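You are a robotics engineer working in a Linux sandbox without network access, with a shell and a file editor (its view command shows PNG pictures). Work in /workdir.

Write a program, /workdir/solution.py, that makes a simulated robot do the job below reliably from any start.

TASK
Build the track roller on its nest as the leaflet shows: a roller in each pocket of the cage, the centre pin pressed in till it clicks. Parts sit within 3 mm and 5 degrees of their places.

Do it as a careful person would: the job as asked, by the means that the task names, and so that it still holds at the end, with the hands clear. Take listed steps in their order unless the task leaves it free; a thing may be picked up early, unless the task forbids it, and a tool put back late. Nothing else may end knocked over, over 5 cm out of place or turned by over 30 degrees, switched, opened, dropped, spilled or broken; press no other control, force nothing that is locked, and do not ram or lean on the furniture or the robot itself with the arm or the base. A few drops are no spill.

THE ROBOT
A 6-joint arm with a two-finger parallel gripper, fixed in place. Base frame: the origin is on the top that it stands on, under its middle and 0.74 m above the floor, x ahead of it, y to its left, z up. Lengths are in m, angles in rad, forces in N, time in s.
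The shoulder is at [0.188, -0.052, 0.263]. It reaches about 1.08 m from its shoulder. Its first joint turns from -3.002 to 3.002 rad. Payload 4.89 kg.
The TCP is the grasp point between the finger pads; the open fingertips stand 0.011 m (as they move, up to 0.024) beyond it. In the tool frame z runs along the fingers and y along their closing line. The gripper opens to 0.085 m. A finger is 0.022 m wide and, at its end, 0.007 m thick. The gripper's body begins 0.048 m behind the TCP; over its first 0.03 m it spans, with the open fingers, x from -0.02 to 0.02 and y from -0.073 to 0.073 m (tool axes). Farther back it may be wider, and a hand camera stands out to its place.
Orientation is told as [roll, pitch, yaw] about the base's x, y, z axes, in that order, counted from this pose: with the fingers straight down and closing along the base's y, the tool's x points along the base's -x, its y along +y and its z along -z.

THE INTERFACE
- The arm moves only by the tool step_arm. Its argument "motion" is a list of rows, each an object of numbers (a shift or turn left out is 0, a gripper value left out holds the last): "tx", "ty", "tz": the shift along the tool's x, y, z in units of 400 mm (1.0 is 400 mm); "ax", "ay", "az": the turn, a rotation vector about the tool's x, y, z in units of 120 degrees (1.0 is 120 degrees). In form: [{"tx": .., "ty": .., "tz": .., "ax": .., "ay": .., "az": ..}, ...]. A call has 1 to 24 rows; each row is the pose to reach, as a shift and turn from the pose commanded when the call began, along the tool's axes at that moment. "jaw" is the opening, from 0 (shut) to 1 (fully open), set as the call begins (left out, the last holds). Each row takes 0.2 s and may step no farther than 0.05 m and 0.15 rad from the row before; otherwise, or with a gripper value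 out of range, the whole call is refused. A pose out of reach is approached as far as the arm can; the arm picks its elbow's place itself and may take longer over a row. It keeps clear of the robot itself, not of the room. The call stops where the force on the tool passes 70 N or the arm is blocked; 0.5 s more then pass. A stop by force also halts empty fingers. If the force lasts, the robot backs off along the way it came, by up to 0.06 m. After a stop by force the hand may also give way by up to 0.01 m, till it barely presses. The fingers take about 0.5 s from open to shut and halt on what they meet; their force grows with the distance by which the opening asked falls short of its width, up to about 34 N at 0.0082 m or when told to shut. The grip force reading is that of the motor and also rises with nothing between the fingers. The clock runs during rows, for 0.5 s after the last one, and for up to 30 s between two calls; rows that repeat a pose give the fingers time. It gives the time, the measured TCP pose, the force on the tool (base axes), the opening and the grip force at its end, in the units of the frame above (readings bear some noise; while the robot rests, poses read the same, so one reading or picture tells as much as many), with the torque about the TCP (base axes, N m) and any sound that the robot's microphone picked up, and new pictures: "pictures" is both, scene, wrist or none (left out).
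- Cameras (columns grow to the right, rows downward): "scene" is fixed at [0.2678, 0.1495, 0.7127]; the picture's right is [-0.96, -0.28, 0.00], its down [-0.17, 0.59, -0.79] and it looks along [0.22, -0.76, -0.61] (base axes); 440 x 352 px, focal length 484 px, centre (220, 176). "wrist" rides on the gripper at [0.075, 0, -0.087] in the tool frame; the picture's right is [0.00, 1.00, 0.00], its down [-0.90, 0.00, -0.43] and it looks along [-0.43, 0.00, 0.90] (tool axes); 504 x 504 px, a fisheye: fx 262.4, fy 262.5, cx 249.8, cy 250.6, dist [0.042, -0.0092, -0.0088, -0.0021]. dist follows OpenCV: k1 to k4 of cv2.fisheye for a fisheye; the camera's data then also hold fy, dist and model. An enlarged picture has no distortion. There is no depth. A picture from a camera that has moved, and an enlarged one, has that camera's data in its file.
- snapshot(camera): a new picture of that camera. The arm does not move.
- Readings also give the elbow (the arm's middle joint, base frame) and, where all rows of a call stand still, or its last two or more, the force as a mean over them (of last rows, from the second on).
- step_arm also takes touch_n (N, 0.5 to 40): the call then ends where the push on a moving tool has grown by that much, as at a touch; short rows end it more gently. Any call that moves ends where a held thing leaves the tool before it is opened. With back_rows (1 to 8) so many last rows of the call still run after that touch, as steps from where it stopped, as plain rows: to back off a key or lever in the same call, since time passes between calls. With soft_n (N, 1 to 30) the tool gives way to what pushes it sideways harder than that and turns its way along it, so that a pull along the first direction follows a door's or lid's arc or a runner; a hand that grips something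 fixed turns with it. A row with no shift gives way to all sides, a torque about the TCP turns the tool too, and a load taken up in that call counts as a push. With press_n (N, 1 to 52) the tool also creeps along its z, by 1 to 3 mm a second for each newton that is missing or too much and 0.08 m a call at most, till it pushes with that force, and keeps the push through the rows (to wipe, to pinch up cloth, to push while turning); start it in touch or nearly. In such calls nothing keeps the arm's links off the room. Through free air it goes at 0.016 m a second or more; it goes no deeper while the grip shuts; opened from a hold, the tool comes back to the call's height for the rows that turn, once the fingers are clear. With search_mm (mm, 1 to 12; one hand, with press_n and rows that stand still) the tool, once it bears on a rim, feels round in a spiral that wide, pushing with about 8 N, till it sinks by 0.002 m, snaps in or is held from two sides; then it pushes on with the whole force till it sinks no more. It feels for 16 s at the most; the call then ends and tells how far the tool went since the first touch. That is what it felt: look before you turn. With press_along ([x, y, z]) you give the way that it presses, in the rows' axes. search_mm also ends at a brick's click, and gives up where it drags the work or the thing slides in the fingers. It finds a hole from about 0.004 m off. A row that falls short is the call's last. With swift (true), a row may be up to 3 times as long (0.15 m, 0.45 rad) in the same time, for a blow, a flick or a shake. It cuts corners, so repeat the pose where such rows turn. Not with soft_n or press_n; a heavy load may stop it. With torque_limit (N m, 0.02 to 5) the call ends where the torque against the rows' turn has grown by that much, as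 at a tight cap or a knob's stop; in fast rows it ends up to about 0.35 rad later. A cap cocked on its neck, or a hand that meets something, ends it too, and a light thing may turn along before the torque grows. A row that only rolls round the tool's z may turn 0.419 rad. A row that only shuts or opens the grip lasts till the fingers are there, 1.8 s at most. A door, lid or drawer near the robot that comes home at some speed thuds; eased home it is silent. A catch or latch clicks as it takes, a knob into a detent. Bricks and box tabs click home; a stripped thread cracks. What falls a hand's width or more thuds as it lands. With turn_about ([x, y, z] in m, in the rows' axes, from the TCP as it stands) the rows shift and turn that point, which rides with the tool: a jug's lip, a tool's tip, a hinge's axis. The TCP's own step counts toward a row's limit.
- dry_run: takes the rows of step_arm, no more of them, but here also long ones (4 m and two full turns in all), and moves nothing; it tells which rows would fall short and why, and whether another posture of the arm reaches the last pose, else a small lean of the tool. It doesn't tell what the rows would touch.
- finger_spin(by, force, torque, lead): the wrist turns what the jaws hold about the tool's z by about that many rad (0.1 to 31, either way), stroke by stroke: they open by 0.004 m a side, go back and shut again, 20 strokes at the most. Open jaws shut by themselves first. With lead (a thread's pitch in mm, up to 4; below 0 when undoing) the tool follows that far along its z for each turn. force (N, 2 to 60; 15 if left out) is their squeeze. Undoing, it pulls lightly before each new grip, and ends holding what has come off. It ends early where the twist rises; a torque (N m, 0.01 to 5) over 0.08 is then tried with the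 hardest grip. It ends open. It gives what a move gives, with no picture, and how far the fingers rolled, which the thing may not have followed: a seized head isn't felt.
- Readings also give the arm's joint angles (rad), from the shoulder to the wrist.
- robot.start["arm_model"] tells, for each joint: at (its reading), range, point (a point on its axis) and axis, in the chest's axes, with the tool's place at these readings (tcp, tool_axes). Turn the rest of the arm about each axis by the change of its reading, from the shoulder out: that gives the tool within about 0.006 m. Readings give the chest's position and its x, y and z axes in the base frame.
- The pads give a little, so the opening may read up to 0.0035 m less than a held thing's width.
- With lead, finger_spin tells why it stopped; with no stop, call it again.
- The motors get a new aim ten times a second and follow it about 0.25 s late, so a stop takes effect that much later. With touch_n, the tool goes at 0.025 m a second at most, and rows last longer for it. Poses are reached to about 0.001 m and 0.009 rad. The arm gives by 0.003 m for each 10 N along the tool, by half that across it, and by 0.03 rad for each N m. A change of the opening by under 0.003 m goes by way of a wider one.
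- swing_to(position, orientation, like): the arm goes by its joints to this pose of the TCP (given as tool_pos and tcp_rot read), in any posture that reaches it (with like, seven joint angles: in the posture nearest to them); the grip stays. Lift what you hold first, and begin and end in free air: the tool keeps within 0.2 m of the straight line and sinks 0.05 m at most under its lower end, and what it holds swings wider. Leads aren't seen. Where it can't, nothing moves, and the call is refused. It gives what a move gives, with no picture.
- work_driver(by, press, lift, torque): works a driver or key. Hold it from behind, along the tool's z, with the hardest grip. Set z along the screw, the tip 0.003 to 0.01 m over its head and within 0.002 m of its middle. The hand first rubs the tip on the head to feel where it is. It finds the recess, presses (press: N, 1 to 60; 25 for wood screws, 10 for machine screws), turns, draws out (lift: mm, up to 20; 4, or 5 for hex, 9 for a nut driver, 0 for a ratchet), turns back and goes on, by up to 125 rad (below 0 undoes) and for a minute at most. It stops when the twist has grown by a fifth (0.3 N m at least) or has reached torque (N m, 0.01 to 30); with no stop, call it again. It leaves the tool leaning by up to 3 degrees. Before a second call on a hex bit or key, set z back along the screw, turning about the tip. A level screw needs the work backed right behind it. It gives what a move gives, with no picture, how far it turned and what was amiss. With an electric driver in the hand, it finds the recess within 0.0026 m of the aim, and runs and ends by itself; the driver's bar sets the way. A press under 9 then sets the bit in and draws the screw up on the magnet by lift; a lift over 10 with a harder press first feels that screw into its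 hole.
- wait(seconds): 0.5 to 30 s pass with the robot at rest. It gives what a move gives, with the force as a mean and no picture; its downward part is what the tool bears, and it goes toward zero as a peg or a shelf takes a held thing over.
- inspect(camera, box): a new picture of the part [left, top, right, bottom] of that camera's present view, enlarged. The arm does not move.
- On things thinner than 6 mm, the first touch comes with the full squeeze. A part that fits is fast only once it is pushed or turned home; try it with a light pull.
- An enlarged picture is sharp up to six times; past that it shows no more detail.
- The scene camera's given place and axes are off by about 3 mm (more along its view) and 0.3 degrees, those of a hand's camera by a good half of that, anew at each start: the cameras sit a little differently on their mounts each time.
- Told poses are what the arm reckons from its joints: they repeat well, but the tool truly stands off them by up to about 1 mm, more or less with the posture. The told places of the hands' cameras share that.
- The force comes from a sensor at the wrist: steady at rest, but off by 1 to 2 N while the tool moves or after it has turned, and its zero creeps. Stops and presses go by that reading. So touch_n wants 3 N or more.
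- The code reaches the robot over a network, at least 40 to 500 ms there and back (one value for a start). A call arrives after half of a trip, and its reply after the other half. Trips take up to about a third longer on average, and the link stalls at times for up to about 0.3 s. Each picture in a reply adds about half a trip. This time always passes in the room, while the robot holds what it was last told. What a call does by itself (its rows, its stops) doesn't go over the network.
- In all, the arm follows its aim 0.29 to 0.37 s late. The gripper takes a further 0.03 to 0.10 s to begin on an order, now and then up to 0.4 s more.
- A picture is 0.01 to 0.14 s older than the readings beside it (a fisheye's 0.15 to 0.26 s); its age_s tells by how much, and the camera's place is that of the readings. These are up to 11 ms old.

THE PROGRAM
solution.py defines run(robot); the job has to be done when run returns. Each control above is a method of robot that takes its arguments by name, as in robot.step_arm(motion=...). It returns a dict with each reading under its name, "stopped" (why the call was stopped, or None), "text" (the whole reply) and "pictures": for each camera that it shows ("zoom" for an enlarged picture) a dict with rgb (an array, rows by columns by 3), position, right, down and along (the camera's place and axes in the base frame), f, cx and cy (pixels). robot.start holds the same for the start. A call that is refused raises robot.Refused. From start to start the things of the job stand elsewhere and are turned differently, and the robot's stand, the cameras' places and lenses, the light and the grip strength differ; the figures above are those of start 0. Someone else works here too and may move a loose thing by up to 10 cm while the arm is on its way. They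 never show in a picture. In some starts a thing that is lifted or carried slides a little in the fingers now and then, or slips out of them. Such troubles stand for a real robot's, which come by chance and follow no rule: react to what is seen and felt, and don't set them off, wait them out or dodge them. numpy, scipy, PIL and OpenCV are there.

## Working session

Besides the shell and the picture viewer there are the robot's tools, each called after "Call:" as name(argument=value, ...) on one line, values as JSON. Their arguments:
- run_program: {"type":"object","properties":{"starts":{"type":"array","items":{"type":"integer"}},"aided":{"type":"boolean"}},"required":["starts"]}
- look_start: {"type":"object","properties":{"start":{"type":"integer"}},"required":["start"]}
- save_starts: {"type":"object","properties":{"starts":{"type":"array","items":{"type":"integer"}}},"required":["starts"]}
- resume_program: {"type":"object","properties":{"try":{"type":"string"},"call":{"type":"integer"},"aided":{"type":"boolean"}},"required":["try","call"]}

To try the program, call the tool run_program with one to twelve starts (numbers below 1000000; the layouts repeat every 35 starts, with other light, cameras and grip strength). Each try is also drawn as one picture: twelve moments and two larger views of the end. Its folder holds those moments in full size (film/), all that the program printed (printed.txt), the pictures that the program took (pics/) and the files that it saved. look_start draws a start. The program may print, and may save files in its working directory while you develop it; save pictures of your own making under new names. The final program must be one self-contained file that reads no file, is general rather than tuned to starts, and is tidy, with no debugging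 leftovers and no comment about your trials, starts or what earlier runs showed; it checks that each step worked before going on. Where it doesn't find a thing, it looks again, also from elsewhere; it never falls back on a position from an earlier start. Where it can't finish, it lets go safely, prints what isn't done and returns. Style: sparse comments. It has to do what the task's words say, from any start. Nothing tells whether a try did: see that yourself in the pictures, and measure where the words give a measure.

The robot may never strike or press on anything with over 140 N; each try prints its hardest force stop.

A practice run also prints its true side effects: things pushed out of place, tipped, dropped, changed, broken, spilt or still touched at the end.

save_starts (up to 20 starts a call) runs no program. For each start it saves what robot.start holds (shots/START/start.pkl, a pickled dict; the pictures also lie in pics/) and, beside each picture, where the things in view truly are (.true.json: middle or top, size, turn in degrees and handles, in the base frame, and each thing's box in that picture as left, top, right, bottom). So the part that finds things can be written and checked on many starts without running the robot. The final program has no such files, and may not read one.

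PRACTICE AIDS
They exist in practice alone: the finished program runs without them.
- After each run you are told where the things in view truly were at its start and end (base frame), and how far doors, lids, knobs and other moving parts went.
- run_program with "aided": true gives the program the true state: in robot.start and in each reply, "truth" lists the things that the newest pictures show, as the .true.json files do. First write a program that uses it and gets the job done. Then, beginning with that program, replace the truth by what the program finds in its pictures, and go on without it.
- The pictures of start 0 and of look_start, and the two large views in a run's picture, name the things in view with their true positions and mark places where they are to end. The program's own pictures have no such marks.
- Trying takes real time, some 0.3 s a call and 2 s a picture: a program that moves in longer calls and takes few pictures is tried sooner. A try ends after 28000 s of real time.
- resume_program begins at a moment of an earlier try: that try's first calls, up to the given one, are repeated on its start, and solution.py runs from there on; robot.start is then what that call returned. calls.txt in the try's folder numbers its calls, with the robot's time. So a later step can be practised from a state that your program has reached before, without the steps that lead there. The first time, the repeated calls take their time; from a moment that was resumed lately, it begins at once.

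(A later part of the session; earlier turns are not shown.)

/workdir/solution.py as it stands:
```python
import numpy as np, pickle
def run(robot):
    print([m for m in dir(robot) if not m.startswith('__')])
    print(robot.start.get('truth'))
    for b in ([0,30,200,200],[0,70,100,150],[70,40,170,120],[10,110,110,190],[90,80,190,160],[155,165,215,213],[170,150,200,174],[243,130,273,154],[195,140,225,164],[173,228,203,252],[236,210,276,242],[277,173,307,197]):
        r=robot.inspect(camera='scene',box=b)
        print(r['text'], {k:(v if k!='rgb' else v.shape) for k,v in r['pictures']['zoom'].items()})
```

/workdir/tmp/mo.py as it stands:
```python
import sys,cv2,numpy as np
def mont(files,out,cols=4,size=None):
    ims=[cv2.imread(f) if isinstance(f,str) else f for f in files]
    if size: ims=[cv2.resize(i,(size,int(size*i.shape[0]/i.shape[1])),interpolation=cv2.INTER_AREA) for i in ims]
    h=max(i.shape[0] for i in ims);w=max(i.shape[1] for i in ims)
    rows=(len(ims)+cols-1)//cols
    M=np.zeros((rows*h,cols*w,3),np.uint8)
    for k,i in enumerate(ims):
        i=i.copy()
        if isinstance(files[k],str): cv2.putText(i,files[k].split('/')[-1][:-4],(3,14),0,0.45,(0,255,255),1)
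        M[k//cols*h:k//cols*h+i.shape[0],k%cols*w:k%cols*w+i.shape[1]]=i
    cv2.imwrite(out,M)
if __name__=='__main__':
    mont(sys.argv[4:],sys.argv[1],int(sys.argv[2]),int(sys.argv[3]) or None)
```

View /workdir/tmp/a.png

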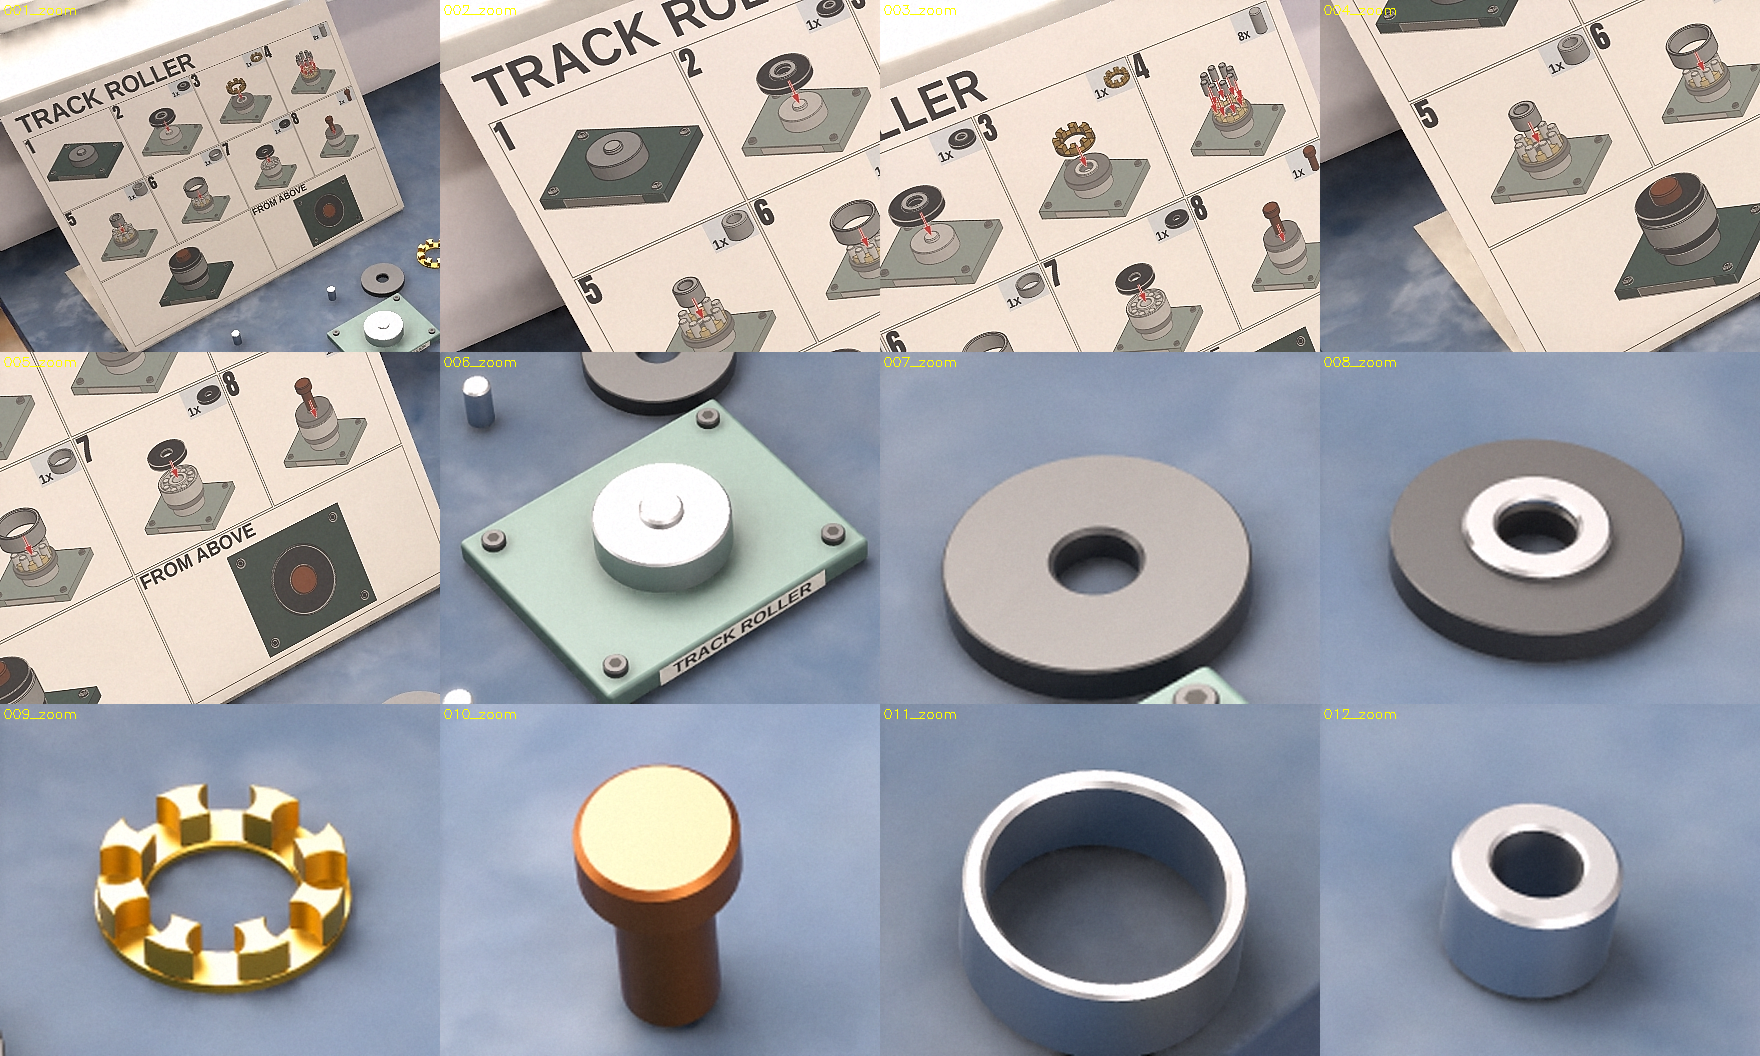

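```bash
cd /workdir; cat > tmp/lay2.py <<'E'
import pickle,json,numpy as np
for i in list(range(35)):
    d=pickle.load(open(f'shots/{i}/start.pkl','rb'))
    T={}
    for c in('scene','wrist'):
        for t in json.load(open(f'shots/{i}/pics/000_{c}.true.json'))['things']:
            T[(t['name'],tuple(t.get('centre',t.get('top'))))]=t
    N=['bearing roller', 'centre pin', 'flat side plate', 'inner ring', 'outer ring', 'roller cage', 'stepped side plate']
    P=[t for t in T.values() if t['name'] in N]
    p0=np.array(d['arm_model']['point'][0])
    r=sorted([(round(float(np.hypot(*(np.array(t['centre'])-p0)[:2])),3),t['name'][:8]) for t in P])
    g=sorted([(round(float(np.hypot(*(np.array(a['centre'])-b['centre'])[:2])-a['size'][0]/2-b['size'][0]/2),3),a['name'][:8],b['name'][:8]) for k,a in enumerate(P) for b in P[:k]])
    print(i,p0[:2],d['joint angles'][3:6],r[0][0],r[-2:],g[0],set(t['tilt'] for t in P))
E
python3 tmp/lay2.py
```

```text
0 [0.06 0.  ] [0.799, 1.531, 1.571] 0.488 [(0.834, 'inner ri'), (0.847, 'bearing ')] (0.032, 'bearing ', 'outer ri') {0}
1 [0.06 0.  ] [1.915, 1.908, 1.571] 0.384 [(0.797, 'inner ri'), (0.893, 'outer ri')] (0.025, 'bearing ', 'roller c') {0}
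2 [0.06 0.  ] [1.979, 2.073, 1.573] 0.545 [(0.862, 'outer ri'), (0.983, 'flat sid')] (0.02, 'bearing ', 'bearing ') {0}
3 [0.06 0.  ] [1.936, 1.862, 1.571] 0.512 [(0.853, 'roller c'), (0.988, 'outer ri')] (0.028, 'centre p', 'bearing ') {0}
4 [0.06 0.  ] [2.026, 1.833, 1.571] 0.489 [(1.038, 'bearing '), (1.043, 'bearing ')] (0.031, 'flat sid', 'roller c') {0}
5 [0.06 0.  ] [1.885, 1.864, 1.571] 0.406 [(0.851, 'stepped '), (0.899, 'roller c')] (0.025, 'bearing ', 'bearing ') {0}
6 [0.06 0.  ] [2.225, 1.977, 1.571] 0.324 [(0.844, 'roller c'), (0.877, 'outer ri')] (0.024, 'bearing ', 'bearing ') {0}
7 [0.06 0.  ] [2.164, 2.039, 1.571] 0.35 [(0.776, 'inner ri'), (1.004, 'stepped ')] (0.021, 'bearing ', 'flat sid') {0}
8 [0.06 0.  ] [1.936, 2.08, 1.571] 0.436 [(0.877, 'outer ri'), (0.94, 'inner ri')] (0.025, 'outer ri', 'inner ri') {0}
9 [0.06 0.  ] [2.145, 2.068, 1.573] 0.466 [(0.885, 'flat sid'), (0.994, 'outer ri')] (0.023, 'roller c', 'stepped ') {0}
10 [0.06 0.  ] [1.848, 1.908, 1.571] 0.397 [(0.848, 'stepped '), (0.853, 'outer ri')] (0.022, 'centre p', 'inner ri') {0}
11 [0.06 0.  ] [2.187, 2.094, 1.571] 0.471 [(0.95, 'centre p'), (0.964, 'bearing ')] (0.025, 'bearing ', 'bearing ') {0}
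12 [0.06 0.  ] [1.885, 1.974, 1.571] 0.457 [(0.892, 'outer ri'), (0.935, 'roller c')] (0.027, 'bearing ', 'bearing ') {0}
13 [0.06 0.  ] [1.763, 2.053, 1.571] 0.509 [(0.881, 'outer ri'), (0.961, 'roller c')] (0.036, 'bearing ', 'bearing ') {0}
14 [0.06 0.  ] [1.894, 1.894, 1.571] 0.467 [(0.895, 'roller c'), (1.022, 'stepped ')] (0.028, 'bearing ', 'bearing ') {0}
15 [0.06 0.  ] [2.004, 1.874, 1.567] 0.511 [(0.875, 'stepped '), (1.035, 'roller c')] (0.034, 'bearing ', 'bearing ') {0}
16 [0.06 0.  ] [1.63, 1.934, 1.571] 0.393 [(0.994, 'bearing '), (1.05, 'centre p')] (0.029, 'bearing ', 'inner ri') {0}
17 [0.06 0.  ] [2.114, 1.981, 1.571] 0.448 [(0.896, 'outer ri'), (0.93, 'flat sid')] (0.026, 'bearing ', 'bearing ') {0}
18 [0.06 0.  ] [1.946, 2.012, 1.573] 0.427 [(0.984, 'stepped '), (0.991, 'roller c')] (0.024, 'bearing ', 'bearing ') {0}
19 [0.06 0.  ] [2.1, 1.941, 1.571] 0.43 [(0.956, 'stepped '), (1.02, 'outer ri')] (0.035, 'bearing ', 'inner ri') {0}
20 [0.06 0.  ] [2.04, 1.913, 1.571] 0.342 [(0.755, 'flat sid'), (0.899, 'stepped ')] (0.02, 'bearing ', 'bearing ') {0}
21 [0.06 0.  ] [1.689, 1.845, 1.571] 0.488 [(0.888, 'outer ri'), (1.031, 'roller c')] (0.029, 'bearing ', 'outer ri') {0}
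22 [0.06 0.  ] [1.712, 1.957, 1.571] 0.43 [(0.934, 'bearing '), (0.984, 'centre p')] (0.028, 'bearing ', 'bearing ') {0}
23 [0.06 0.  ] [2.079, 1.967, 1.571] 0.554 [(0.909, 'roller c'), (1.015, 'flat sid')] (0.026, 'bearing ', 'bearing ') {0}
24 [0.06 0.  ] [1.89, 2.075, 1.571] 0.412 [(0.829, 'stepped '), (0.92, 'flat sid')] (0.021, 'bearing ', 'roller c') {0}
25 [0.06 0.  ] [2.049, 1.937, 1.571] 0.46 [(0.883, 'flat sid'), (0.884, 'outer ri')] (0.028, 'outer ri', 'roller c') {0}
26 [0.06 0.  ] [2.128, 2.087, 1.571] 0.446 [(0.985, 'flat sid'), (1.023, 'outer ri')] (0.018, 'bearing ', 'outer ri') {0}
27 [0.06 0.  ] [2.025, 1.831, 1.571] 0.363 [(0.911, 'stepped '), (0.982, 'outer ri')] (0.034, 'bearing ', 'bearing ') {0}
28 [0.06 0.  ] [1.728, 1.955, 1.571] 0.35 [(0.876, 'roller c'), (0.917, 'outer ri')] (0.034, 'centre p', 'flat sid') {0}
29 [0.06 0.  ] [1.833, 1.847, 1.571] 0.424 [(0.94, 'bearing '), (0.96, 'bearing ')] (0.028, 'bearing ', 'bearing ') {0}
30 [0.06 0.  ] [1.892, 2.016, 1.571] 0.402 [(0.868, 'stepped '), (0.909, 'roller c')] (0.032, 'outer ri', 'stepped ') {0}
31 [0.06 0.  ] [2.061, 1.775, 1.571] 0.449 [(0.849, 'outer ri'), (0.943, 'stepped ')] (0.028, 'outer ri', 'roller c') {0}
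32 [0.06 0.  ] [1.847, 1.84, 1.571] 0.397 [(0.899, 'stepped '), (1.009, 'outer ri')] (0.028, 'bearing ', 'bearing ') {0}
33 [0.06 0.  ] [1.976, 1.862, 1.571] 0.29 [(0.855, 'centre p'), (0.892, 'bearing ')] (0.029, 'bearing ', 'bearing ') {0}
34 [0.06 0.  ] [2.002, 2.056, 1.569] 0.381 [(0.931, 'roller c'), (1.007, 'outer ri')] (0.044, 'bearing ', 'inner ri') {0}
```

View /workdir/runs/004_start4/film.png

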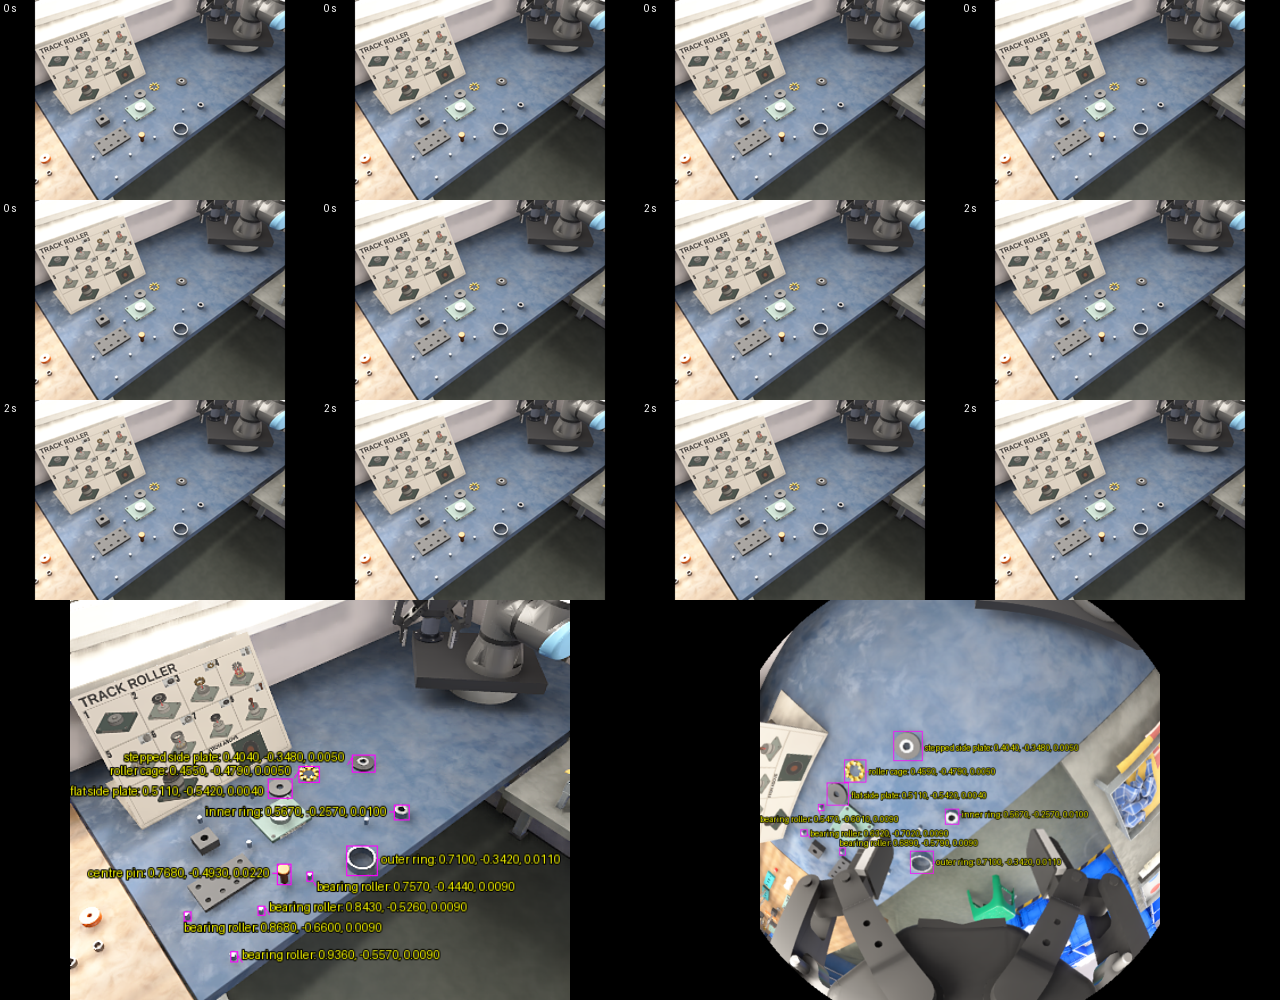

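```bash
cd /workdir; cat > tmp/c.py <<'E'
import pickle,numpy as np,cv2
from scipy.spatial.transform import Rotation as Ro
import sys; sys.path.insert(0,'tmp')
from mo import mont
np.set_printoptions(precision=4,suppress=True,linewidth=200)
ims=[]
for i in range(12):
    d=pickle.load(open(f'shots/{i}/start.pkl','rb'))
    R=Ro.from_euler('xyz',d['tcp_rot']).as_matrix()@np.diag([-1,1,-1])
    w=d['pictures']['wrist']
    m=d['arm_model']
    print(i,R.T@(w['position']-d['tool_pos']),R.T@w['along'],R.T@w['right'],w['f'],w['cx'],w['cy'],np.array(m['tcp'])+d['chest position']-d['tool_pos'])
    ims.append(w['rgb'][:,:,::-1])
mont(ims,'tmp/a.png',4,400)
E
python3 tmp/c.py; python3 -c "import torch" ; pip list 2>/dev/null | head -40; free -g
```

```text
0 [ 0.0737 -0.0004 -0.0877] [-0.4306 -0.0012  0.9025] [0.0004 1.     0.0016] 262.4 249.8 250.6 [0.     0.0002 0.    ]
1 [ 0.0746 -0.0017 -0.0874] [-0.4292 -0.001   0.9032] [0.0003 1.     0.0012] 262.4 249.8 250.6 [ 0.0001 -0.0001 -0.0001]
2 [ 0.0755  0.0015 -0.0878] [-0.4297 -0.0013  0.9029] [-0.0004  1.      0.0013] 262.4 249.8 250.6 [-0.0002 -0.0001  0.    ]
3 [ 0.0763 -0.0006 -0.0878] [-0.4303  0.0004  0.9028] [0.0024 1.     0.0008] 262.4 249.8 250.6 [0.     0.0002 0.0001]
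4 [ 0.075   0.0008 -0.0875] [-0.4319  0.0003  0.9019] [ 0.0007  1.     -0.0001] 262.4 249.8 250.6 [0.0001 0.     0.    ]
5 [ 0.0758  0.0008 -0.0875] [-0.4313  0.0001  0.9022] [-0.0003  1.     -0.0002] 262.4 249.8 250.6 [-0.0002 -0.0002  0.0001]
6 [ 0.0741 -0.0006 -0.0878] [-0.4298 -0.0001  0.903 ] [-0.0009  1.     -0.0003] 262.4 249.8 250.6 [0.0001 0.0001 0.0001]
7 [ 0.0753 -0.0012 -0.0876] [-0.4309 -0.0014  0.9024] [0.0005 1.     0.0017] 262.4 249.8 250.6 [-0.0001  0.0002 -0.0001]
8 [ 0.0738  0.0009 -0.0877] [-0.4295  0.0006  0.9031] [-0.0006  1.     -0.0009] 262.4 249.8 250.6 [ 0.0004 -0.      0.0003]
9 [ 0.0733  0.0003 -0.0878] [-0.4308 -0.0011  0.9025] [-0.0011  1.      0.0008] 262.4 249.8 250.6 [ 0.0002 -0.0001  0.0002]
10 [ 0.0754 -0.0016 -0.0878] [-0.4299  0.      0.9029] [-0.0007  1.     -0.0002] 262.4 249.8 250.6 [ 0.0001 -0.0003  0.    ]
11 [ 0.0749 -0.0012 -0.0875] [-0.4293 -0.0009  0.9032] [0.0001 1.     0.0009] 262.4 249.8 250.6 [ 0.     -0.0003  0.    ]
               total        used        free      shared  buff/cache   available
Mem:               3           0           3           0           0           3
Swap:              0           0           0Traceback (most recent call last):
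  File "<string>", line 1, in <module>
    import torch
ModuleNotFoundError: No module named 'torch'
```

View /workdir/tmp/a.png

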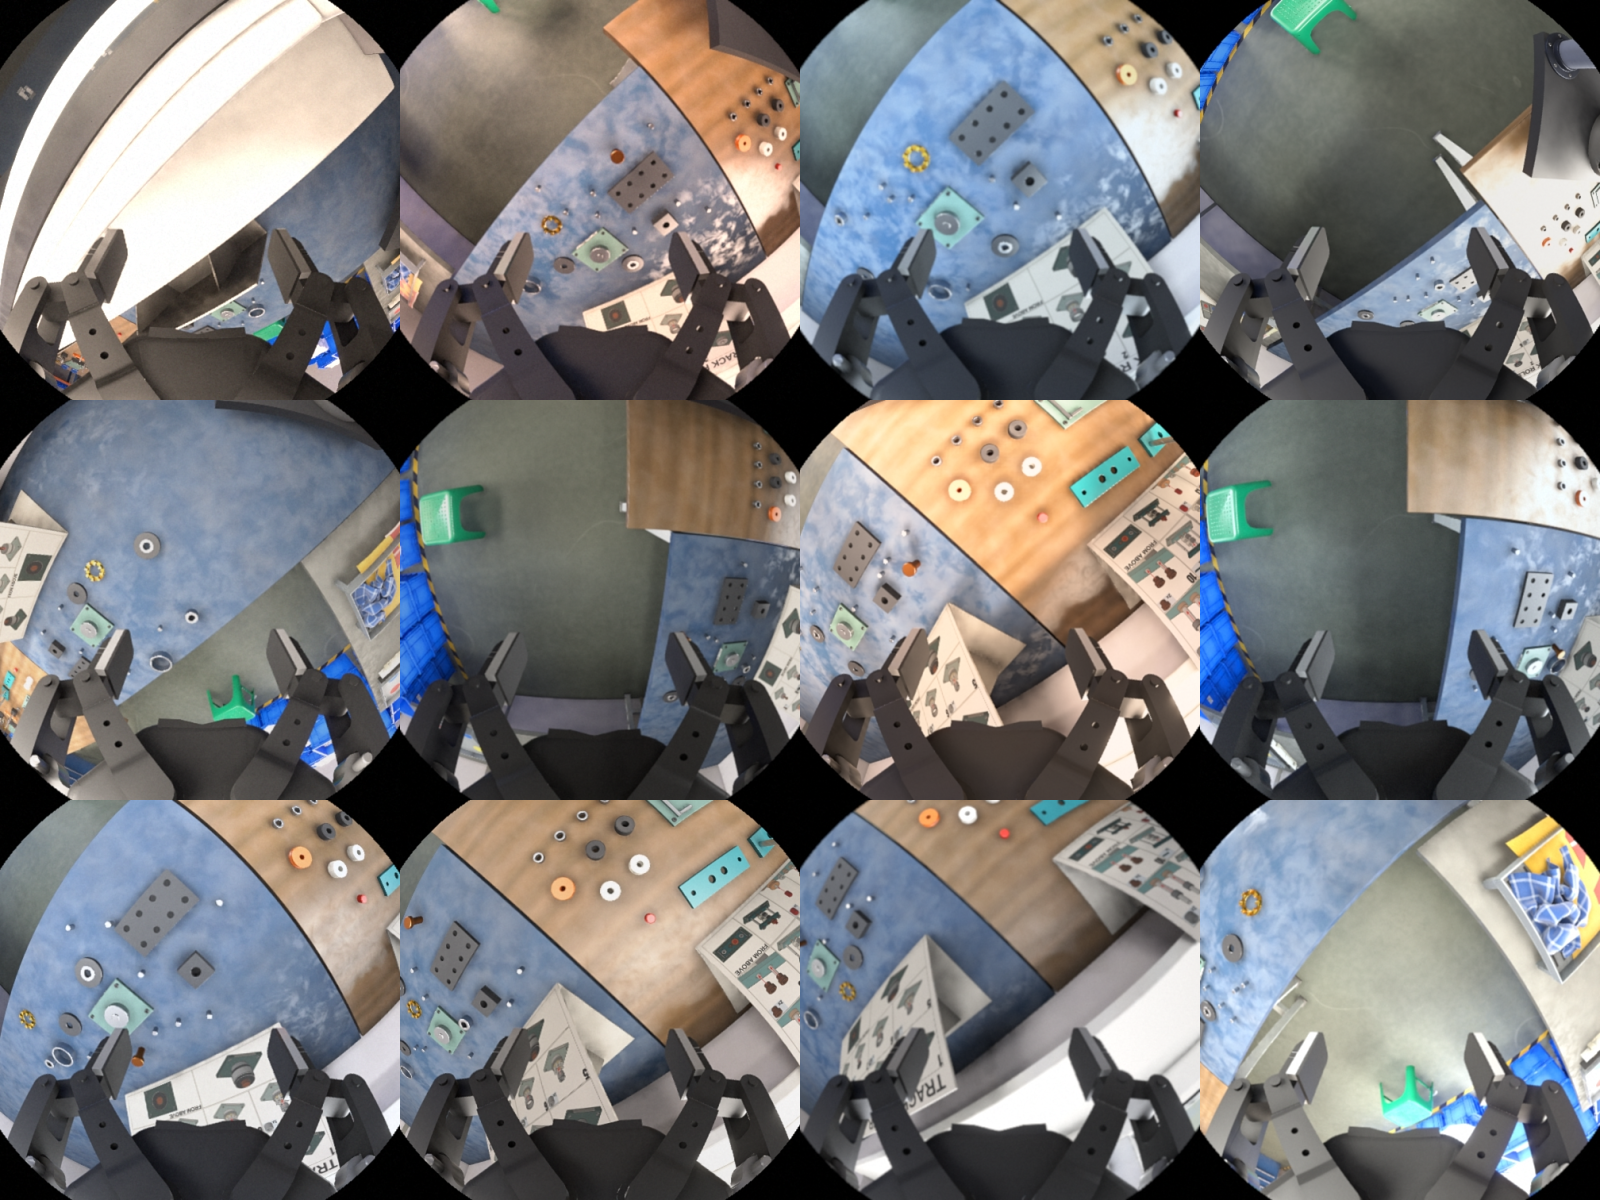

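```bash
cd /workdir; mkdir -p dev; cat > dev/lib0.py <<'E'
import numpy as np, cv2, pickle, time
from scipy.spatial.transform import Rotation as Ro
np.set_printoptions(precision=4,suppress=True,linewidth=200)
DOWN=np.diag([-1.,1.,-1.])
def Rz(a): return Ro.from_rotvec([0,0,a]).as_matrix()
def Ry(a): return Ro.from_rotvec([0,a,0]).as_matrix()
def att(yaw,lean=0.): return Rz(yaw)@Ry(-lean)@DOWN
class Cam:
    def __init__(s,p):
        s.rgb=p['rgb']; s.p=np.array(p['position'],float)
        M=np.array([p['right'],p['down'],p['along']],float).T
        u,_,v=np.linalg.svd(M); s.R=u@v
        s.f=np.array([p['f'],p.get('fy',p['f'])]); s.c=np.array([p['cx'],p['cy']])-0.5
        s.k=np.array(p['dist']) if p.get('model')=='fisheye' else None
    def proj(s,P):
        q=(np.asarray(P,float)-s.p)@s.R
        if s.k is None: return q[...,:2]/q[...,2:]*s.f+s.c
        r=np.hypot(q[...,0],q[...,1])+1e-12; t=np.arctan2(r,q[...,2]); t2=t*t
        d=t*(1+t2*(s.k[0]+t2*(s.k[1]+t2*(s.k[2]+t2*s.k[3]))))
        return q[...,:2]*(d/r)[...,None]*s.f+s.c
    def ray(s,uv):
        x=(np.asarray(uv,float)-s.c)/s.f
        if s.k is None: d=np.concatenate([x,np.ones(x.shape[:-1]+(1,))],-1)
        else:
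            r=np.linalg.norm(x,axis=-1)+1e-12; t=r.copy()
            for _ in range(12):
                t2=t*t; t=r/(1+t2*(s.k[0]+t2*(s.k[1]+t2*(s.k[2]+t2*s.k[3]))))
            d=np.concatenate([x*(np.sin(t)/r)[...,None],np.cos(t)[...,None]],-1)
        return d@s.R.T
    def at(s,uv,z):
        d=s.ray(uv); return s.p+d*((z-s.p[2])/d[...,2])[...,None]
class Arm:
    def __init__(s,robot):
        s.r=robot; s.take(robot.start); s.cp,s.cR=s.p.copy(),s.R.copy(); s.log=[]
        w=Cam(robot.start['pictures']['wrist']) if 'wrist' in robot.start['pictures'] else Cam(robot.snapshot(camera='wrist')['pictures']['wrist'])
        s.w=w; s.mp=s.R.T@(w.p-s.p); s.mR=s.R.T@w.R
    def take(s,r):
        s.last=r; s.p=np.array(r['tool_pos']); s.R=Ro.from_euler('xyz',r['tcp_rot']).as_matrix()@DOWN; return r
    def move(s,p=None,R=None,step=0.04,turn=0.13,hold=0,**kw):
        p=s.cp if p is None else np.array(p,float); R=s.cR if R is None else R
        w=Ro.from_matrix(s.cR.T@R).as_rotvec(); p0,R0=s.cp,s.cR
        n=max(1,int(np.ceil(max(np.linalg.norm(p-p0)/step,np.linalg.norm(w)/turn))))
        poses=[(p0+(p-p0)*k/n,R0@Ro.from_rotvec(w*k/n).as_matrix()) for k in list(range(1,n+1))+[n]*hold]
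        for i in range(0,len(poses),22):
            rows=[]
            for pp,RR in poses[i:i+22]:
                v=np.r_[s.cR.T@(pp-s.cp)/0.4,Ro.from_matrix(s.cR.T@RR).as_rotvec()/np.radians(120)]
                rows.append(dict(zip(('tx','ty','tz','ax','ay','az'),map(float,v))))
            r=s.take(s.r.step_arm(motion=rows,**kw)); s.cp,s.cR=pp,RR
            if r['stopped']:
                s.cp,s.cR=s.p.copy(),s.R.copy(); break
        return r
    def say(s,tag=''):
        r=s.last
        print(tag,'t',r['clock'],'p',s.p,'err mm',np.round((s.p-s.cp)*1e3,2),'mrad',np.round(Ro.from_matrix(s.R@s.cR.T).as_rotvec()*1e3,1),'F',r['wrist_force'],'op',r['opening'],r['gripper_force'],r['stopped'])
    def keep(s,tag,pic):
        s.log.append(dict(tag=tag,pic=pic,p=s.p.copy(),R=s.R.copy(),q=s.last['joint angles'],op=s.last['opening'])); return Cam(pic)
    def snap(s,tag=''):
        return s.keep(tag,s.r.snapshot(camera='wrist')['pictures']['wrist'])
    def zoom(s,P,rad,tag=''):
        s.w.p=s.p+s.R@s.mp; s.w.R=s.R@s.mR
        u,v=s.w.proj(P); h=max(30,rad/np.linalg.norm(P-s.w.p)*s.w.f[0])
        return s.keep(tag,s.r.inspect(camera='wrist',box=[int(u-h),int(v-h),int(u-h)+int(2*h),int(v-h)+int(2*h)])['pictures']['zoom'])
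    def szoom(s,P,rad,tag=''):
        if not hasattr(s,'sc'): s.sc=Cam(s.r.snapshot(camera='scene')['pictures']['scene'])
        c=s.sc; u,v=c.proj(P); h=rad/np.linalg.norm(P-c.p)*c.f[0]
        return s.keep(tag,s.r.inspect(camera='scene',box=[int(u-h*1.25),int(v-h),int(u+h*1.25),int(v+h)])['pictures']['zoom'])
    def save(s): pickle.dump(s.log,open('log.pkl','wb'))
E
cat > dev/e1.py <<'E'
def run(robot):
    a=Arm(robot)
    N=a.w.at([(937-800)*504/400,218*504/400],0.01); print(N)
    t0=time.time()
    a.move([N[0],N[1],0.2]); a.say(); print(a.last['text']); print({k:v for k,v in a.last.items() if k!='text'})
    a.snap('o')
    a.move([N[0],N[1],0.08]); a.say()
    for i in range(3): a.move(); a.say('hold')
    for i in range(4): a.move(a.cp+[0.0002,0,0]); a.say('x')
    for i in range(4): a.move(a.cp-[0.0002,0,0]); a.say('-x')
    for i in range(3): a.move(a.cp+[0,0.0002,0]); a.say('y')
    for i in range(3): a.move(a.cp-[0,0.0002,0]); a.say('-y')
    print('time',time.time()-t0)
    for yaw in (0,1.57,0.0,-1.57,-3.0):
        a.move([N[0],N[1],0.08],att(yaw)); a.say('yaw'); a.move(hold=2); a.say('  hold'); print(a.last['joint angles'])
        c=a.zoom(N+[0,0,0.015],0.08,'nest'); a.zoom(N+[0,0,0.02],0.035,'boss')
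    print({k:v for k,v in a.log[-1]['pic'].items() if k!='rgb'})
    a.snap('f')
    print('time',time.time()-t0)
    a.move(jaw=0,hold=3); a.say('shut')
    a.zoom(a.p+[0,0,-0.01],0.03,'fing')
    a.szoom(a.p+[0,0,0.05],0.15)
    r=a.move([N[0],N[1],0.03],step=0.003,touch_n=3); a.say('touch'); print(r['text'])
    a.move(); a.say()
    a.szoom(N+[0,0,0.03],0.04)
    a.zoom(a.p+[0,0,-0.02],0.035,'fing')
    a.move(a.cp+[0,0,0.02]); a.say()
    a.save()
E
cat dev/lib0.py dev/e1.py > solution.py
```

```text
(no output)
```

Call:
run_program(starts=[2], aided=true)

```text
start 2: the program ran to its end; ended at 51 s after 50 calls; force stops 0; side effects: none; picture: runs/005_start2/film.png
truly, at the start (base frame, m): stepped side plate middle [0.658, -0.285, 0.005], turned 119.0 degrees; roller cage middle [0.473, -0.442, 0.005], turned -178.0 degrees; inner ring middle [0.599, -0.66, 0.01], turned 148.0 degrees; outer ring middle [0.799, -0.443, 0.011], turned -7.0 degrees; flat side plate middle [0.784, -0.665, 0.004], turned 115.0 degrees; bearing roller middle [0.547, -0.461, 0.009], turned 147.0 degrees; bearing roller middle [0.521, -0.519, 0.009], turned -24.0 degrees; bearing roller middle [0.51, -0.308, 0.009], turned 34.0 degrees; bearing roller middle [0.783, -0.371, 0.009], turned 134.0 degrees; bearing roller middle [0.583, -0.185, 0.009], turned 61.0 degrees; bearing roller middle [0.548, -0.506, 0.009], turned -123.0 degrees; bearing roller middle [0.562, -0.266, 0.009], turned -55.0 degrees; bearing roller middle [0.589, -0.579, 0.009], turned 54.0 degrees; centre pin middle [0.689, -0.475, 0.022], turned -43.0 degrees; belt pulley middle [0.316, -0.08, 0.007], turned -45.0 degrees; spacer sleeve middle [0.262, -0.118, 0.006], turned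 -45.0 degrees
truly, at the end (base frame, m): stepped side plate middle [0.658, -0.285, 0.005], turned 119.0 degrees; roller cage middle [0.473, -0.442, 0.005], turned -178.0 degrees; inner ring middle [0.599, -0.66, 0.01], turned 148.0 degrees; outer ring middle [0.799, -0.443, 0.011], turned -7.0 degrees; flat side plate middle [0.784, -0.665, 0.004], turned 115.0 degrees; bearing roller middle [0.547, -0.461, 0.009], turned 147.0 degrees; bearing roller middle [0.521, -0.519, 0.009], turned -24.0 degrees; bearing roller middle [0.51, -0.308, 0.009], turned 34.0 degrees; bearing roller middle [0.783, -0.371, 0.009], turned 134.0 degrees; bearing roller middle [0.583, -0.185, 0.009], turned 61.0 degrees; bearing roller middle [0.548, -0.506, 0.009], turned -123.0 degrees; bearing roller middle [0.562, -0.266, 0.009], turned -55.0 degrees; bearing roller middle [0.589, -0.579, 0.009], turned 54.0 degrees; centre pin middle [0.689, -0.475, 0.022], turned -43.0 degrees; leaflet middle [0.783, -0.171, 0.133], turned -46.0 degrees; belt pulley middle [0.316, -0.08, 0.007], turned -45.0 degrees
96] err mm [-0.04 -0.05 -0.4 ] mrad [ 3. -0.  1.] F [2.4, -0.8, 1.2] op 0.0853 0.1 None
[-0.86, 0.689, 0.0, 1.639, 2.325, 1.569, -2.431]
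yaw t 30.9 p [ 0.5887 -0.4087  0.0801] err mm [-0.04 -0.15  0.1 ] mrad [-0. -0.  0.] F [0.0, -0.2, 0.4] op 0.0853 0.0 None
  hold t 32.3 p [ 0.5886 -0.4087  0.0801] err mm [-0.14 -0.15  0.1 ] mrad [-0. -0.  2.] F [-0.2, -0.3, 0.2] op 0.0853 0.1 None
[-0.86, 0.688, 0.0, 1.639, 2.327, 1.571, -0.862]
yaw t 36.0 p [ 0.5886 -0.4089  0.0798] err mm [-0.14 -0.35 -0.2 ] mrad [-3.  5. -5.] F [-2.4, 0.0, -1.0] op 0.0853 0.1 None
  hold t 37.4 p [ 0.5886 -0.4089  0.0798] err mm [-0.14 -0.35 -0.2 ] mrad [-3.  5. -3.] F [-2.3, 0.0, -1.0] op 0.0853 0.0 None
[-0.859, 0.689, 0.0, 1.637, 2.327, 1.578, 0.714]
yaw t 40.7 p [ 0.5886 -0.409   0.0796] err mm [-0.14 -0.45 -0.4 ] mrad [-0.3  2.   0. ] F [-3.1, 0.0, -1.9] op 0.0853 0.1 None
  hold t 42.1 p [ 0.5886 -0.409   0.0796] err mm [-0.14 -0.45 -0.4 ] mrad [-0.3  2.   2. ] F [-3.3, 0.2, -1.6] op 0.0853 0.0 None
[-0.86, 0.689, 0.0, 1.639, 2.328, 1.573, 2.14]
{'position': array([ 0.663 , -0.3968,  0.1673]), 'right': array([ 0.1423, -0.9898,  0.0017]), 'down': array([-0.8926, -0.1275,  0.4325]), 'along': array([-0.4279, -0.063 , -0.9016]), 'f': 1088.1, 'cx': 271.0, 'cy': 190.5, 'age_s': 0.247}
time 35.498602867126465
shut t 44.7 p [ 0.5886 -0.409   0.0795] err mm [-0.14 -0.45 -0.5 ] mrad [-0.3  2.   2. ] F [-3.2, 0.2, -1.8] op 0.0 17.6 None
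touch t 48.5 p [ 0.5888 -0.4091  0.0482] err mm [0. 0. 0.] mrad [0. 0. 0.] F [-0.1, -1.4, 0.4] op 0.0 17.4 stopped in row 13: the force on the tool changed by as much as was asked; the commanded pose now lies on the row's line, as far along as the tool got
clock: 48.5
tool_pos: [0.5888, -0.4091, 0.0482]
tcp_rot: [0.0, -0.002, -2.998]
wrist_force: [-0.1, -1.4, 0.4]
wrist_torque: [0.04, -0.01, 0.01]
opening: 0.0
gripper_force: 17.4
joint angles: [-0.859, 0.742, 0.0, 1.646, 2.388, 1.573, 2.14]
elbow: [0.253, -0.213, 0.5761]
joints allow a turn about the tool's z of: [0.873, -5.061]
chest position: [0.0, 0.0001, 0.2631]
chest axes: [[1.0, 0.0, 0.0], [0.0, 1.0, 0.0], [0.0, 0.0, 1.0]]
stopped in row 13: the force on the tool changed by as much as was asked; the commanded pose now lies on the row's line, as far along as the tool got
 t 49.5 p [ 0.5889 -0.409   0.0483] err mm [0.1 0.1 0.1] mrad [-2.  -0.3  0. ] F [0.0, -0.5, 0.2] op 0.0 16.6 None
 t 50.9 p [ 0.5886 -0.4088  0.0686] err mm [-0.2  0.3  0.4] mrad [-2.  -0.3  0. ] F [0.2, -0.3, -0.4] op 0.0 17.2 None
```

```bash
cd /workdir; d=$(ls -d runs/*|tail -1); cat $d/printed.txt; ls $d; python3 tmp/mo.py tmp/a.png 5 380 $(ls $d/pics/*.png | tail -n +3)
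```

```text
[ 0.5887 -0.4086  0.01  ]
 t 1.7 p [ 0.5882 -0.4085  0.199 ] err mm [-0.54  0.05 -1.  ] mrad [ 2.  4. -1.] F [0.3, -0.2, 0.3] op 0.0853 0.0 None
clock: 1.7
tool_pos: [0.5882, -0.4085, 0.199]
tcp_rot: [0.003, 0.007, 0.003]
wrist_force: [0.3, -0.2, 0.3]
wrist_torque: [0.01, 0.05, 0.0]
opening: 0.0853
gripper_force: 0.0
joint angles: [-0.859, 0.524, 0.0, 1.55, 2.068, 1.574, -0.864]
elbow: [0.2039, -0.156, 0.631]
joints allow a turn about the tool's z of: [3.84, -2.094]
chest position: [0.0, 0.0001, 0.2631]
chest axes: [[1.0, 0.0, 0.0], [0.0, 1.0, 0.0], [0.0, 0.0, 1.0]]
{'stopped': None, 'clock': 1.7, 'tool_pos': [0.5882, -0.4085, 0.199], 'tcp_rot': [0.003, 0.007, 0.003], 'wrist_force': [0.3, -0.2, 0.3], 'wrist_torque': [0.01, 0.05, 0.0], 'opening': 0.0853, 'gripper_force': 0.0, 'joint angles': [-0.859, 0.524, 0.0, 1.55, 2.068, 1.574, -0.864], 'elbow': [0.2039, -0.156, 0.631], "joints allow a turn about the tool's z of": [3.84, -2.094], 'chest position': [0.0, 0.0001, 0.2631], 'chest axes': [[1.0, 0.0, 0.0], [0.0, 1.0, 0.0], [0.0, 0.0, 1.0]], 'truth': [{'name': 'stepped side plate', 'centre': [0.658, -0.285, 0.005], 'size': [0.057, 0.057, 0.01], 'yaw': 119.0, 'tilt': 0, 'foot_top_z': [0.0, 0.011]}, {'name': 'roller cage', 'centre': [0.473, -0.442, 0.005], 'size': [0.049, 0.049, 0.01], 'yaw': -178.0, 'tilt': 0, 'foot_top_z': [0.0, 0.01]}, {'name': 'inner ring', 'centre': [0.599, -0.66, 0.01], 'size': [0.03, 0.03, 0.02], 'yaw': 148.0, 'tilt': 0, 'foot_top_z': [0.0, 0.02]}, {'name': 'outer ring', 'centre': [0.799, -0.443, 0.011], 'size': [0.06, 0.06, 0.022], 'yaw': -7.0, 'tilt': 0, 'foot_top_z': [0.0, 0.022]}, {'name': 'flat side plate', 'centre': [0.784, -0.665, 0.004], 'size': [0.057, 0.057, 0.008], 'yaw': 115.0, 'tilt': 0, 'foot_top_z': [0.0, 0.008]}, {'name': 'bearing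 roller', 'centre': [0.547, -0.461, 0.009], 'size': [0.01, 0.01, 0.018], 'yaw': 147.0, 'tilt': 0, 'foot_top_z': [0.0, 0.018]}, {'name': 'bearing roller', 'centre': [0.521, -0.519, 0.009], 'size': [0.01, 0.01, 0.018], 'yaw': -24.0, 'tilt': 0, 'foot_top_z': [0.0, 0.018]}, {'name': 'bearing roller', 'centre': [0.51, -0.308, 0.009], 'size': [0.01, 0.01, 0.018], 'yaw': 34.0, 'tilt': 0, 'foot_top_z': [0.0, 0.018]}, {'name': 'bearing roller', 'centre': [0.783, -0.371, 0.009], 'size': [0.01, 0.01, 0.018], 'yaw': 134.0, 'tilt': 0, 'foot_top_z': [0.0, 0.018]}, {'name': 'bearing roller', 'centre': [0.583, -0.185, 0.009], 'size': [0.01, 0.01, 0.018], 'yaw': 61.0, 'tilt': 0, 'foot_top_z': [0.0, 0.018]}, {'name': 'bearing roller', 'centre': [0.548, -0.506, 0.009], 'size': [0.01, 0.01, 0.018], 'yaw': -123.0, 'tilt': 0, 'foot_top_z': [0.0, 0.018]}, {'name': 'bearing roller', 'centre': [0.562, -0.266, 0.009], 'size': [0.01, 0.01, 0.018], 'yaw': -55.0, 'tilt': 0, 'foot_top_z': [0.0, 0.018]}, {'name': 'bearing roller', 'centre': [0.589, -0.579, 0.009], 'size': [0.01, 0.01, 0.018], 'yaw': 54.0, 'tilt': 0, 'foot_top_z': [0.0, 0.018]}, {'name': 'centre pin', 'centre': [0.689, -0.475, 0.022], 'size': [0.025, 0.025, 0.043], 'yaw': -43.0, 'tilt': 0, 'foot_top_z': [0.0, 0.043]}, {'name': 'leaflet', 'centre': [0.783, -0.171, 0.133], 'size': [0.42, 0.193, 0.265], 'yaw': -46.0, 'tilt': 0, 'foot_top_z': [0.0, 0.265]}], 'pictures': {}}
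 t 3.2 p [ 0.5881 -0.4087  0.0797] err mm [-0.64 -0.15 -0.3 ] mrad [ 1.  2. -1.] F [0.3, -0.4, 0.3] op 0.0853 0.1 None
hold t 4.2 p [ 0.588  -0.4087  0.08  ] err mm [-0.74 -0.15  0.  ] mrad [-1.  1. -1.] F [0.2, -0.3, 0.0] op 0.0853 0.0 None
hold t 5.2 p [ 0.588  -0.4087  0.0799] err mm [-0.74 -0.15 -0.1 ] mrad [-1.  1. -1.] F [0.1, -0.2, 0.0] op 0.0853 0.0 None
hold t 6.2 p [ 0.588  -0.4087  0.08  ] err mm [-0.74 -0.15  0.  ] mrad [-1.  1. -1.] F [0.1, -0.3, -0.1] op 0.0853 0.1 None
x t 7.1 p [ 0.588  -0.4087  0.0799] err mm [-0.94 -0.15 -0.1 ] mrad [-1.  1. -1.] F [-0.1, -0.5, -0.1] op 0.0853 0.2 None
x t 8.1 p [ 0.5888 -0.4085  0.08  ] err mm [-0.34  0.05  0.  ] mrad [ 1.  1. -1.] F [0.1, -0.5, -0.1] op 0.0853 0.1 None
x t 9.1 p [ 0.5887 -0.4086  0.0801] err mm [-0.64 -0.05  0.1 ] mrad [-1.  1. -1.] F [0.0, -0.3, -0.2] op 0.0853 0.1 None
x t 10.0 p [ 0.5887 -0.4086  0.0801] err mm [-0.84 -0.05  0.1 ] mrad [-1.  1. -1.] F [0.1, -0.5, -0.1] op 0.0853 0.1 None
-x t 11.0 p [ 0.5887 -0.4086  0.0801] err mm [-0.64 -0.05  0.1 ] mrad [-1.  1. -1.] F [-0.1, -0.4, 0.1] op 0.0853 0.1 None
-x t 12.0 p [ 0.5887 -0.4086  0.08  ] err mm [-0.44 -0.05  0.  ] mrad [-1.  1. -1.] F [0.0, -0.1, 0.3] op 0.0853 0.1 None
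-x t 12.9 p [ 0.5887 -0.4086  0.0801] err mm [-0.24 -0.05  0.1 ] mrad [-1.  1. -1.] F [-0.4, -0.1, 0.3] op 0.0853 0.1 None
-x t 13.9 p [ 0.5887 -0.4086  0.0801] err mm [-0.04 -0.05  0.1 ] mrad [-1.  1. -1.] F [-0.3, -0.3, 0.0] op 0.0853 0.2 None
y t 14.9 p [ 0.5887 -0.4086  0.08  ] err mm [-0.04 -0.25  0.  ] mrad [-1.  1. -1.] F [-0.4, -0.2, 0.0] op 0.0853 0.1 None
y t 15.8 p [ 0.5887 -0.4086  0.0801] err mm [-0.04 -0.45  0.1 ] mrad [-1.  1. -1.] F [-0.2, -0.4, 0.1] op 0.0853 0.0 None
y t 16.8 p [ 0.5887 -0.4086  0.0801] err mm [-0.04 -0.65  0.1 ] mrad [-1.  1. -1.] F [-0.2, -0.4, 0.1] op 0.0853 0.0 None
-y t 17.8 p [ 0.5887 -0.4086  0.08  ] err mm [-0.04 -0.45  0.  ] mrad [-1.  1. -1.] F [-0.1, -0.5, 0.2] op 0.0853 0.1 None
-y t 18.8 p [ 0.5887 -0.4086  0.0801] err mm [-0.04 -0.25  0.1 ] mrad [-1.  1. -1.] F [-0.2, -0.2, 0.1] op 0.0853 0.0 None
-y t 19.7 p [ 0.5887 -0.4086  0.0801] err mm [-0.04 -0.05  0.1 ] mrad [-1.  1. -1.] F [-0.1, -0.3, 0.2] op 0.0853 0.2 None
time 12.560784101486206
yaw t 20.7 p [ 0.5887 -0.4086  0.0801] err mm [-0.04 -0.05  0.1 ] mrad [-0.  4.  3.] F [-0.1, -0.3, 0.0] op 0.0853 0.1 None
  hold t 22.1 p [ 0.5887 -0.4086  0.08  ] err mm [-0.04 -0.05  0.  ] mrad [-0.  4.  3.] F [-0.2, -0.4, 0.2] op 0.0853 0.1 None
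[-0.859, 0.689, 0.0, 1.637, 2.323, 1.573, -0.862]
yaw t 25.8 p [ 0.5887 -0.4086  0.0796] err mm [-0.04 -0.05 -0.4 ] mrad [3. 0. 3.] F [2.6, -0.6, 1.4] op 0.0853 0.0 None
  hold t 27.2 p [ 0.5887 -0.4086  0.0796] err mm [-0.04 -0.05 -0.4 ] mrad [ 3. -0.  1.] F [2.4, -0.8, 1.2] op 0.0853 0.1 None
[-0.86, 0.689, 0.0, 1.639, 2.325, 1.569, -2.431]
yaw t 30.9 p [ 0.5887 -0.4087  0.0801] err mm [-0.04 -0.15  0.1 ] mrad [-0. -0.  0.] F [0.0, -0.2, 0.4] op 0.0853 0.0 None
  hold t 32.3 p [ 0.5886 -0.4087  0.0801] err mm [-0.14 -0.15  0.1 ] mrad [-0. -0.  2.] F [-0.2, -0.3, 0.2] op 0.0853 0.1 None
[-0.86, 0.688, 0.0, 1.639, 2.327, 1.571, -0.862]
yaw t 36.0 p [ 0.5886 -0.4089  0.0798] err mm [-0.14 -0.35 -0.2 ] mrad [-3.  5. -5.] F [-2.4, 0.0, -1.0] op 0.0853 0.1 None
  hold t 37.4 p [ 0.5886 -0.4089  0.0798] err mm [-0.14 -0.35 -0.2 ] mrad [-3.  5. -3.] F [-2.3, 0.0, -1.0] op 0.0853 0.0 None
[-0.859, 0.689, 0.0, 1.637, 2.327, 1.578, 0.714]
yaw t 40.7 p [ 0.5886 -0.409   0.0796] err mm [-0.14 -0.45 -0.4 ] mrad [-0.3  2.   0. ] F [-3.1, 0.0, -1.9] op 0.0853 0.1 None
  hold t 42.1 p [ 0.5886 -0.409   0.0796] err mm [-0.14 -0.45 -0.4 ] mrad [-0.3  2.   2. ] F [-3.3, 0.2, -1.6] op 0.0853 0.0 None
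[-0.86, 0.689, 0.0, 1.639, 2.328, 1.573, 2.14]
{'position': array([ 0.663 , -0.3968,  0.1673]), 'right': array([ 0.1423, -0.9898,  0.0017]), 'down': array([-0.8926, -0.1275,  0.4325]), 'along': array([-0.4279, -0.063 , -0.9016]), 'f': 1088.1, 'cx': 271.0, 'cy': 190.5, 'age_s': 0.247}
time 35.498602867126465
shut t 44.7 p [ 0.5886 -0.409   0.0795] err mm [-0.14 -0.45 -0.5 ] mrad [-0.3  2.   2. ] F [-3.2, 0.2, -1.8] op 0.0 17.6 None
touch t 48.5 p [ 0.5888 -0.4091  0.0482] err mm [0. 0. 0.] mrad [0. 0. 0.] F [-0.1, -1.4, 0.4] op 0.0 17.4 stopped in row 13: the force on the tool changed by as much as was asked; the commanded pose now lies on the row's line, as far along as the tool got
clock: 48.5
tool_pos: [0.5888, -0.4091, 0.0482]
tcp_rot: [0.0, -0.002, -2.998]
wrist_force: [-0.1, -1.4, 0.4]
wrist_torque: [0.04, -0.01, 0.01]
opening: 0.0
gripper_force: 17.4
joint angles: [-0.859, 0.742, 0.0, 1.646, 2.388, 1.573, 2.14]
elbow: [0.253, -0.213, 0.5761]
joints allow a turn about the tool's z of: [0.873, -5.061]
chest position: [0.0, 0.0001, 0.2631]
chest axes: [[1.0, 0.0, 0.0], [0.0, 1.0, 0.0], [0.0, 0.0, 1.0]]
stopped in row 13: the force on the tool changed by as much as was asked; the commanded pose now lies on the row's line, as far along as the tool got
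 t 49.5 p [ 0.5889 -0.409   0.0483] err mm [0.1 0.1 0.1] mrad [-2.  -0.3  0. ] F [0.0, -0.5, 0.2] op 0.0 16.6 None
 t 50.9 p [ 0.5886 -0.4088  0.0686] err mm [-0.2  0.3  0.4] mrad [-2.  -0.3  0. ] F [0.2, -0.3, -0.4] op 0.0 17.2 None
calls.txt
film
film.png
log.pkl
pics
printed.txt
solution.py
```

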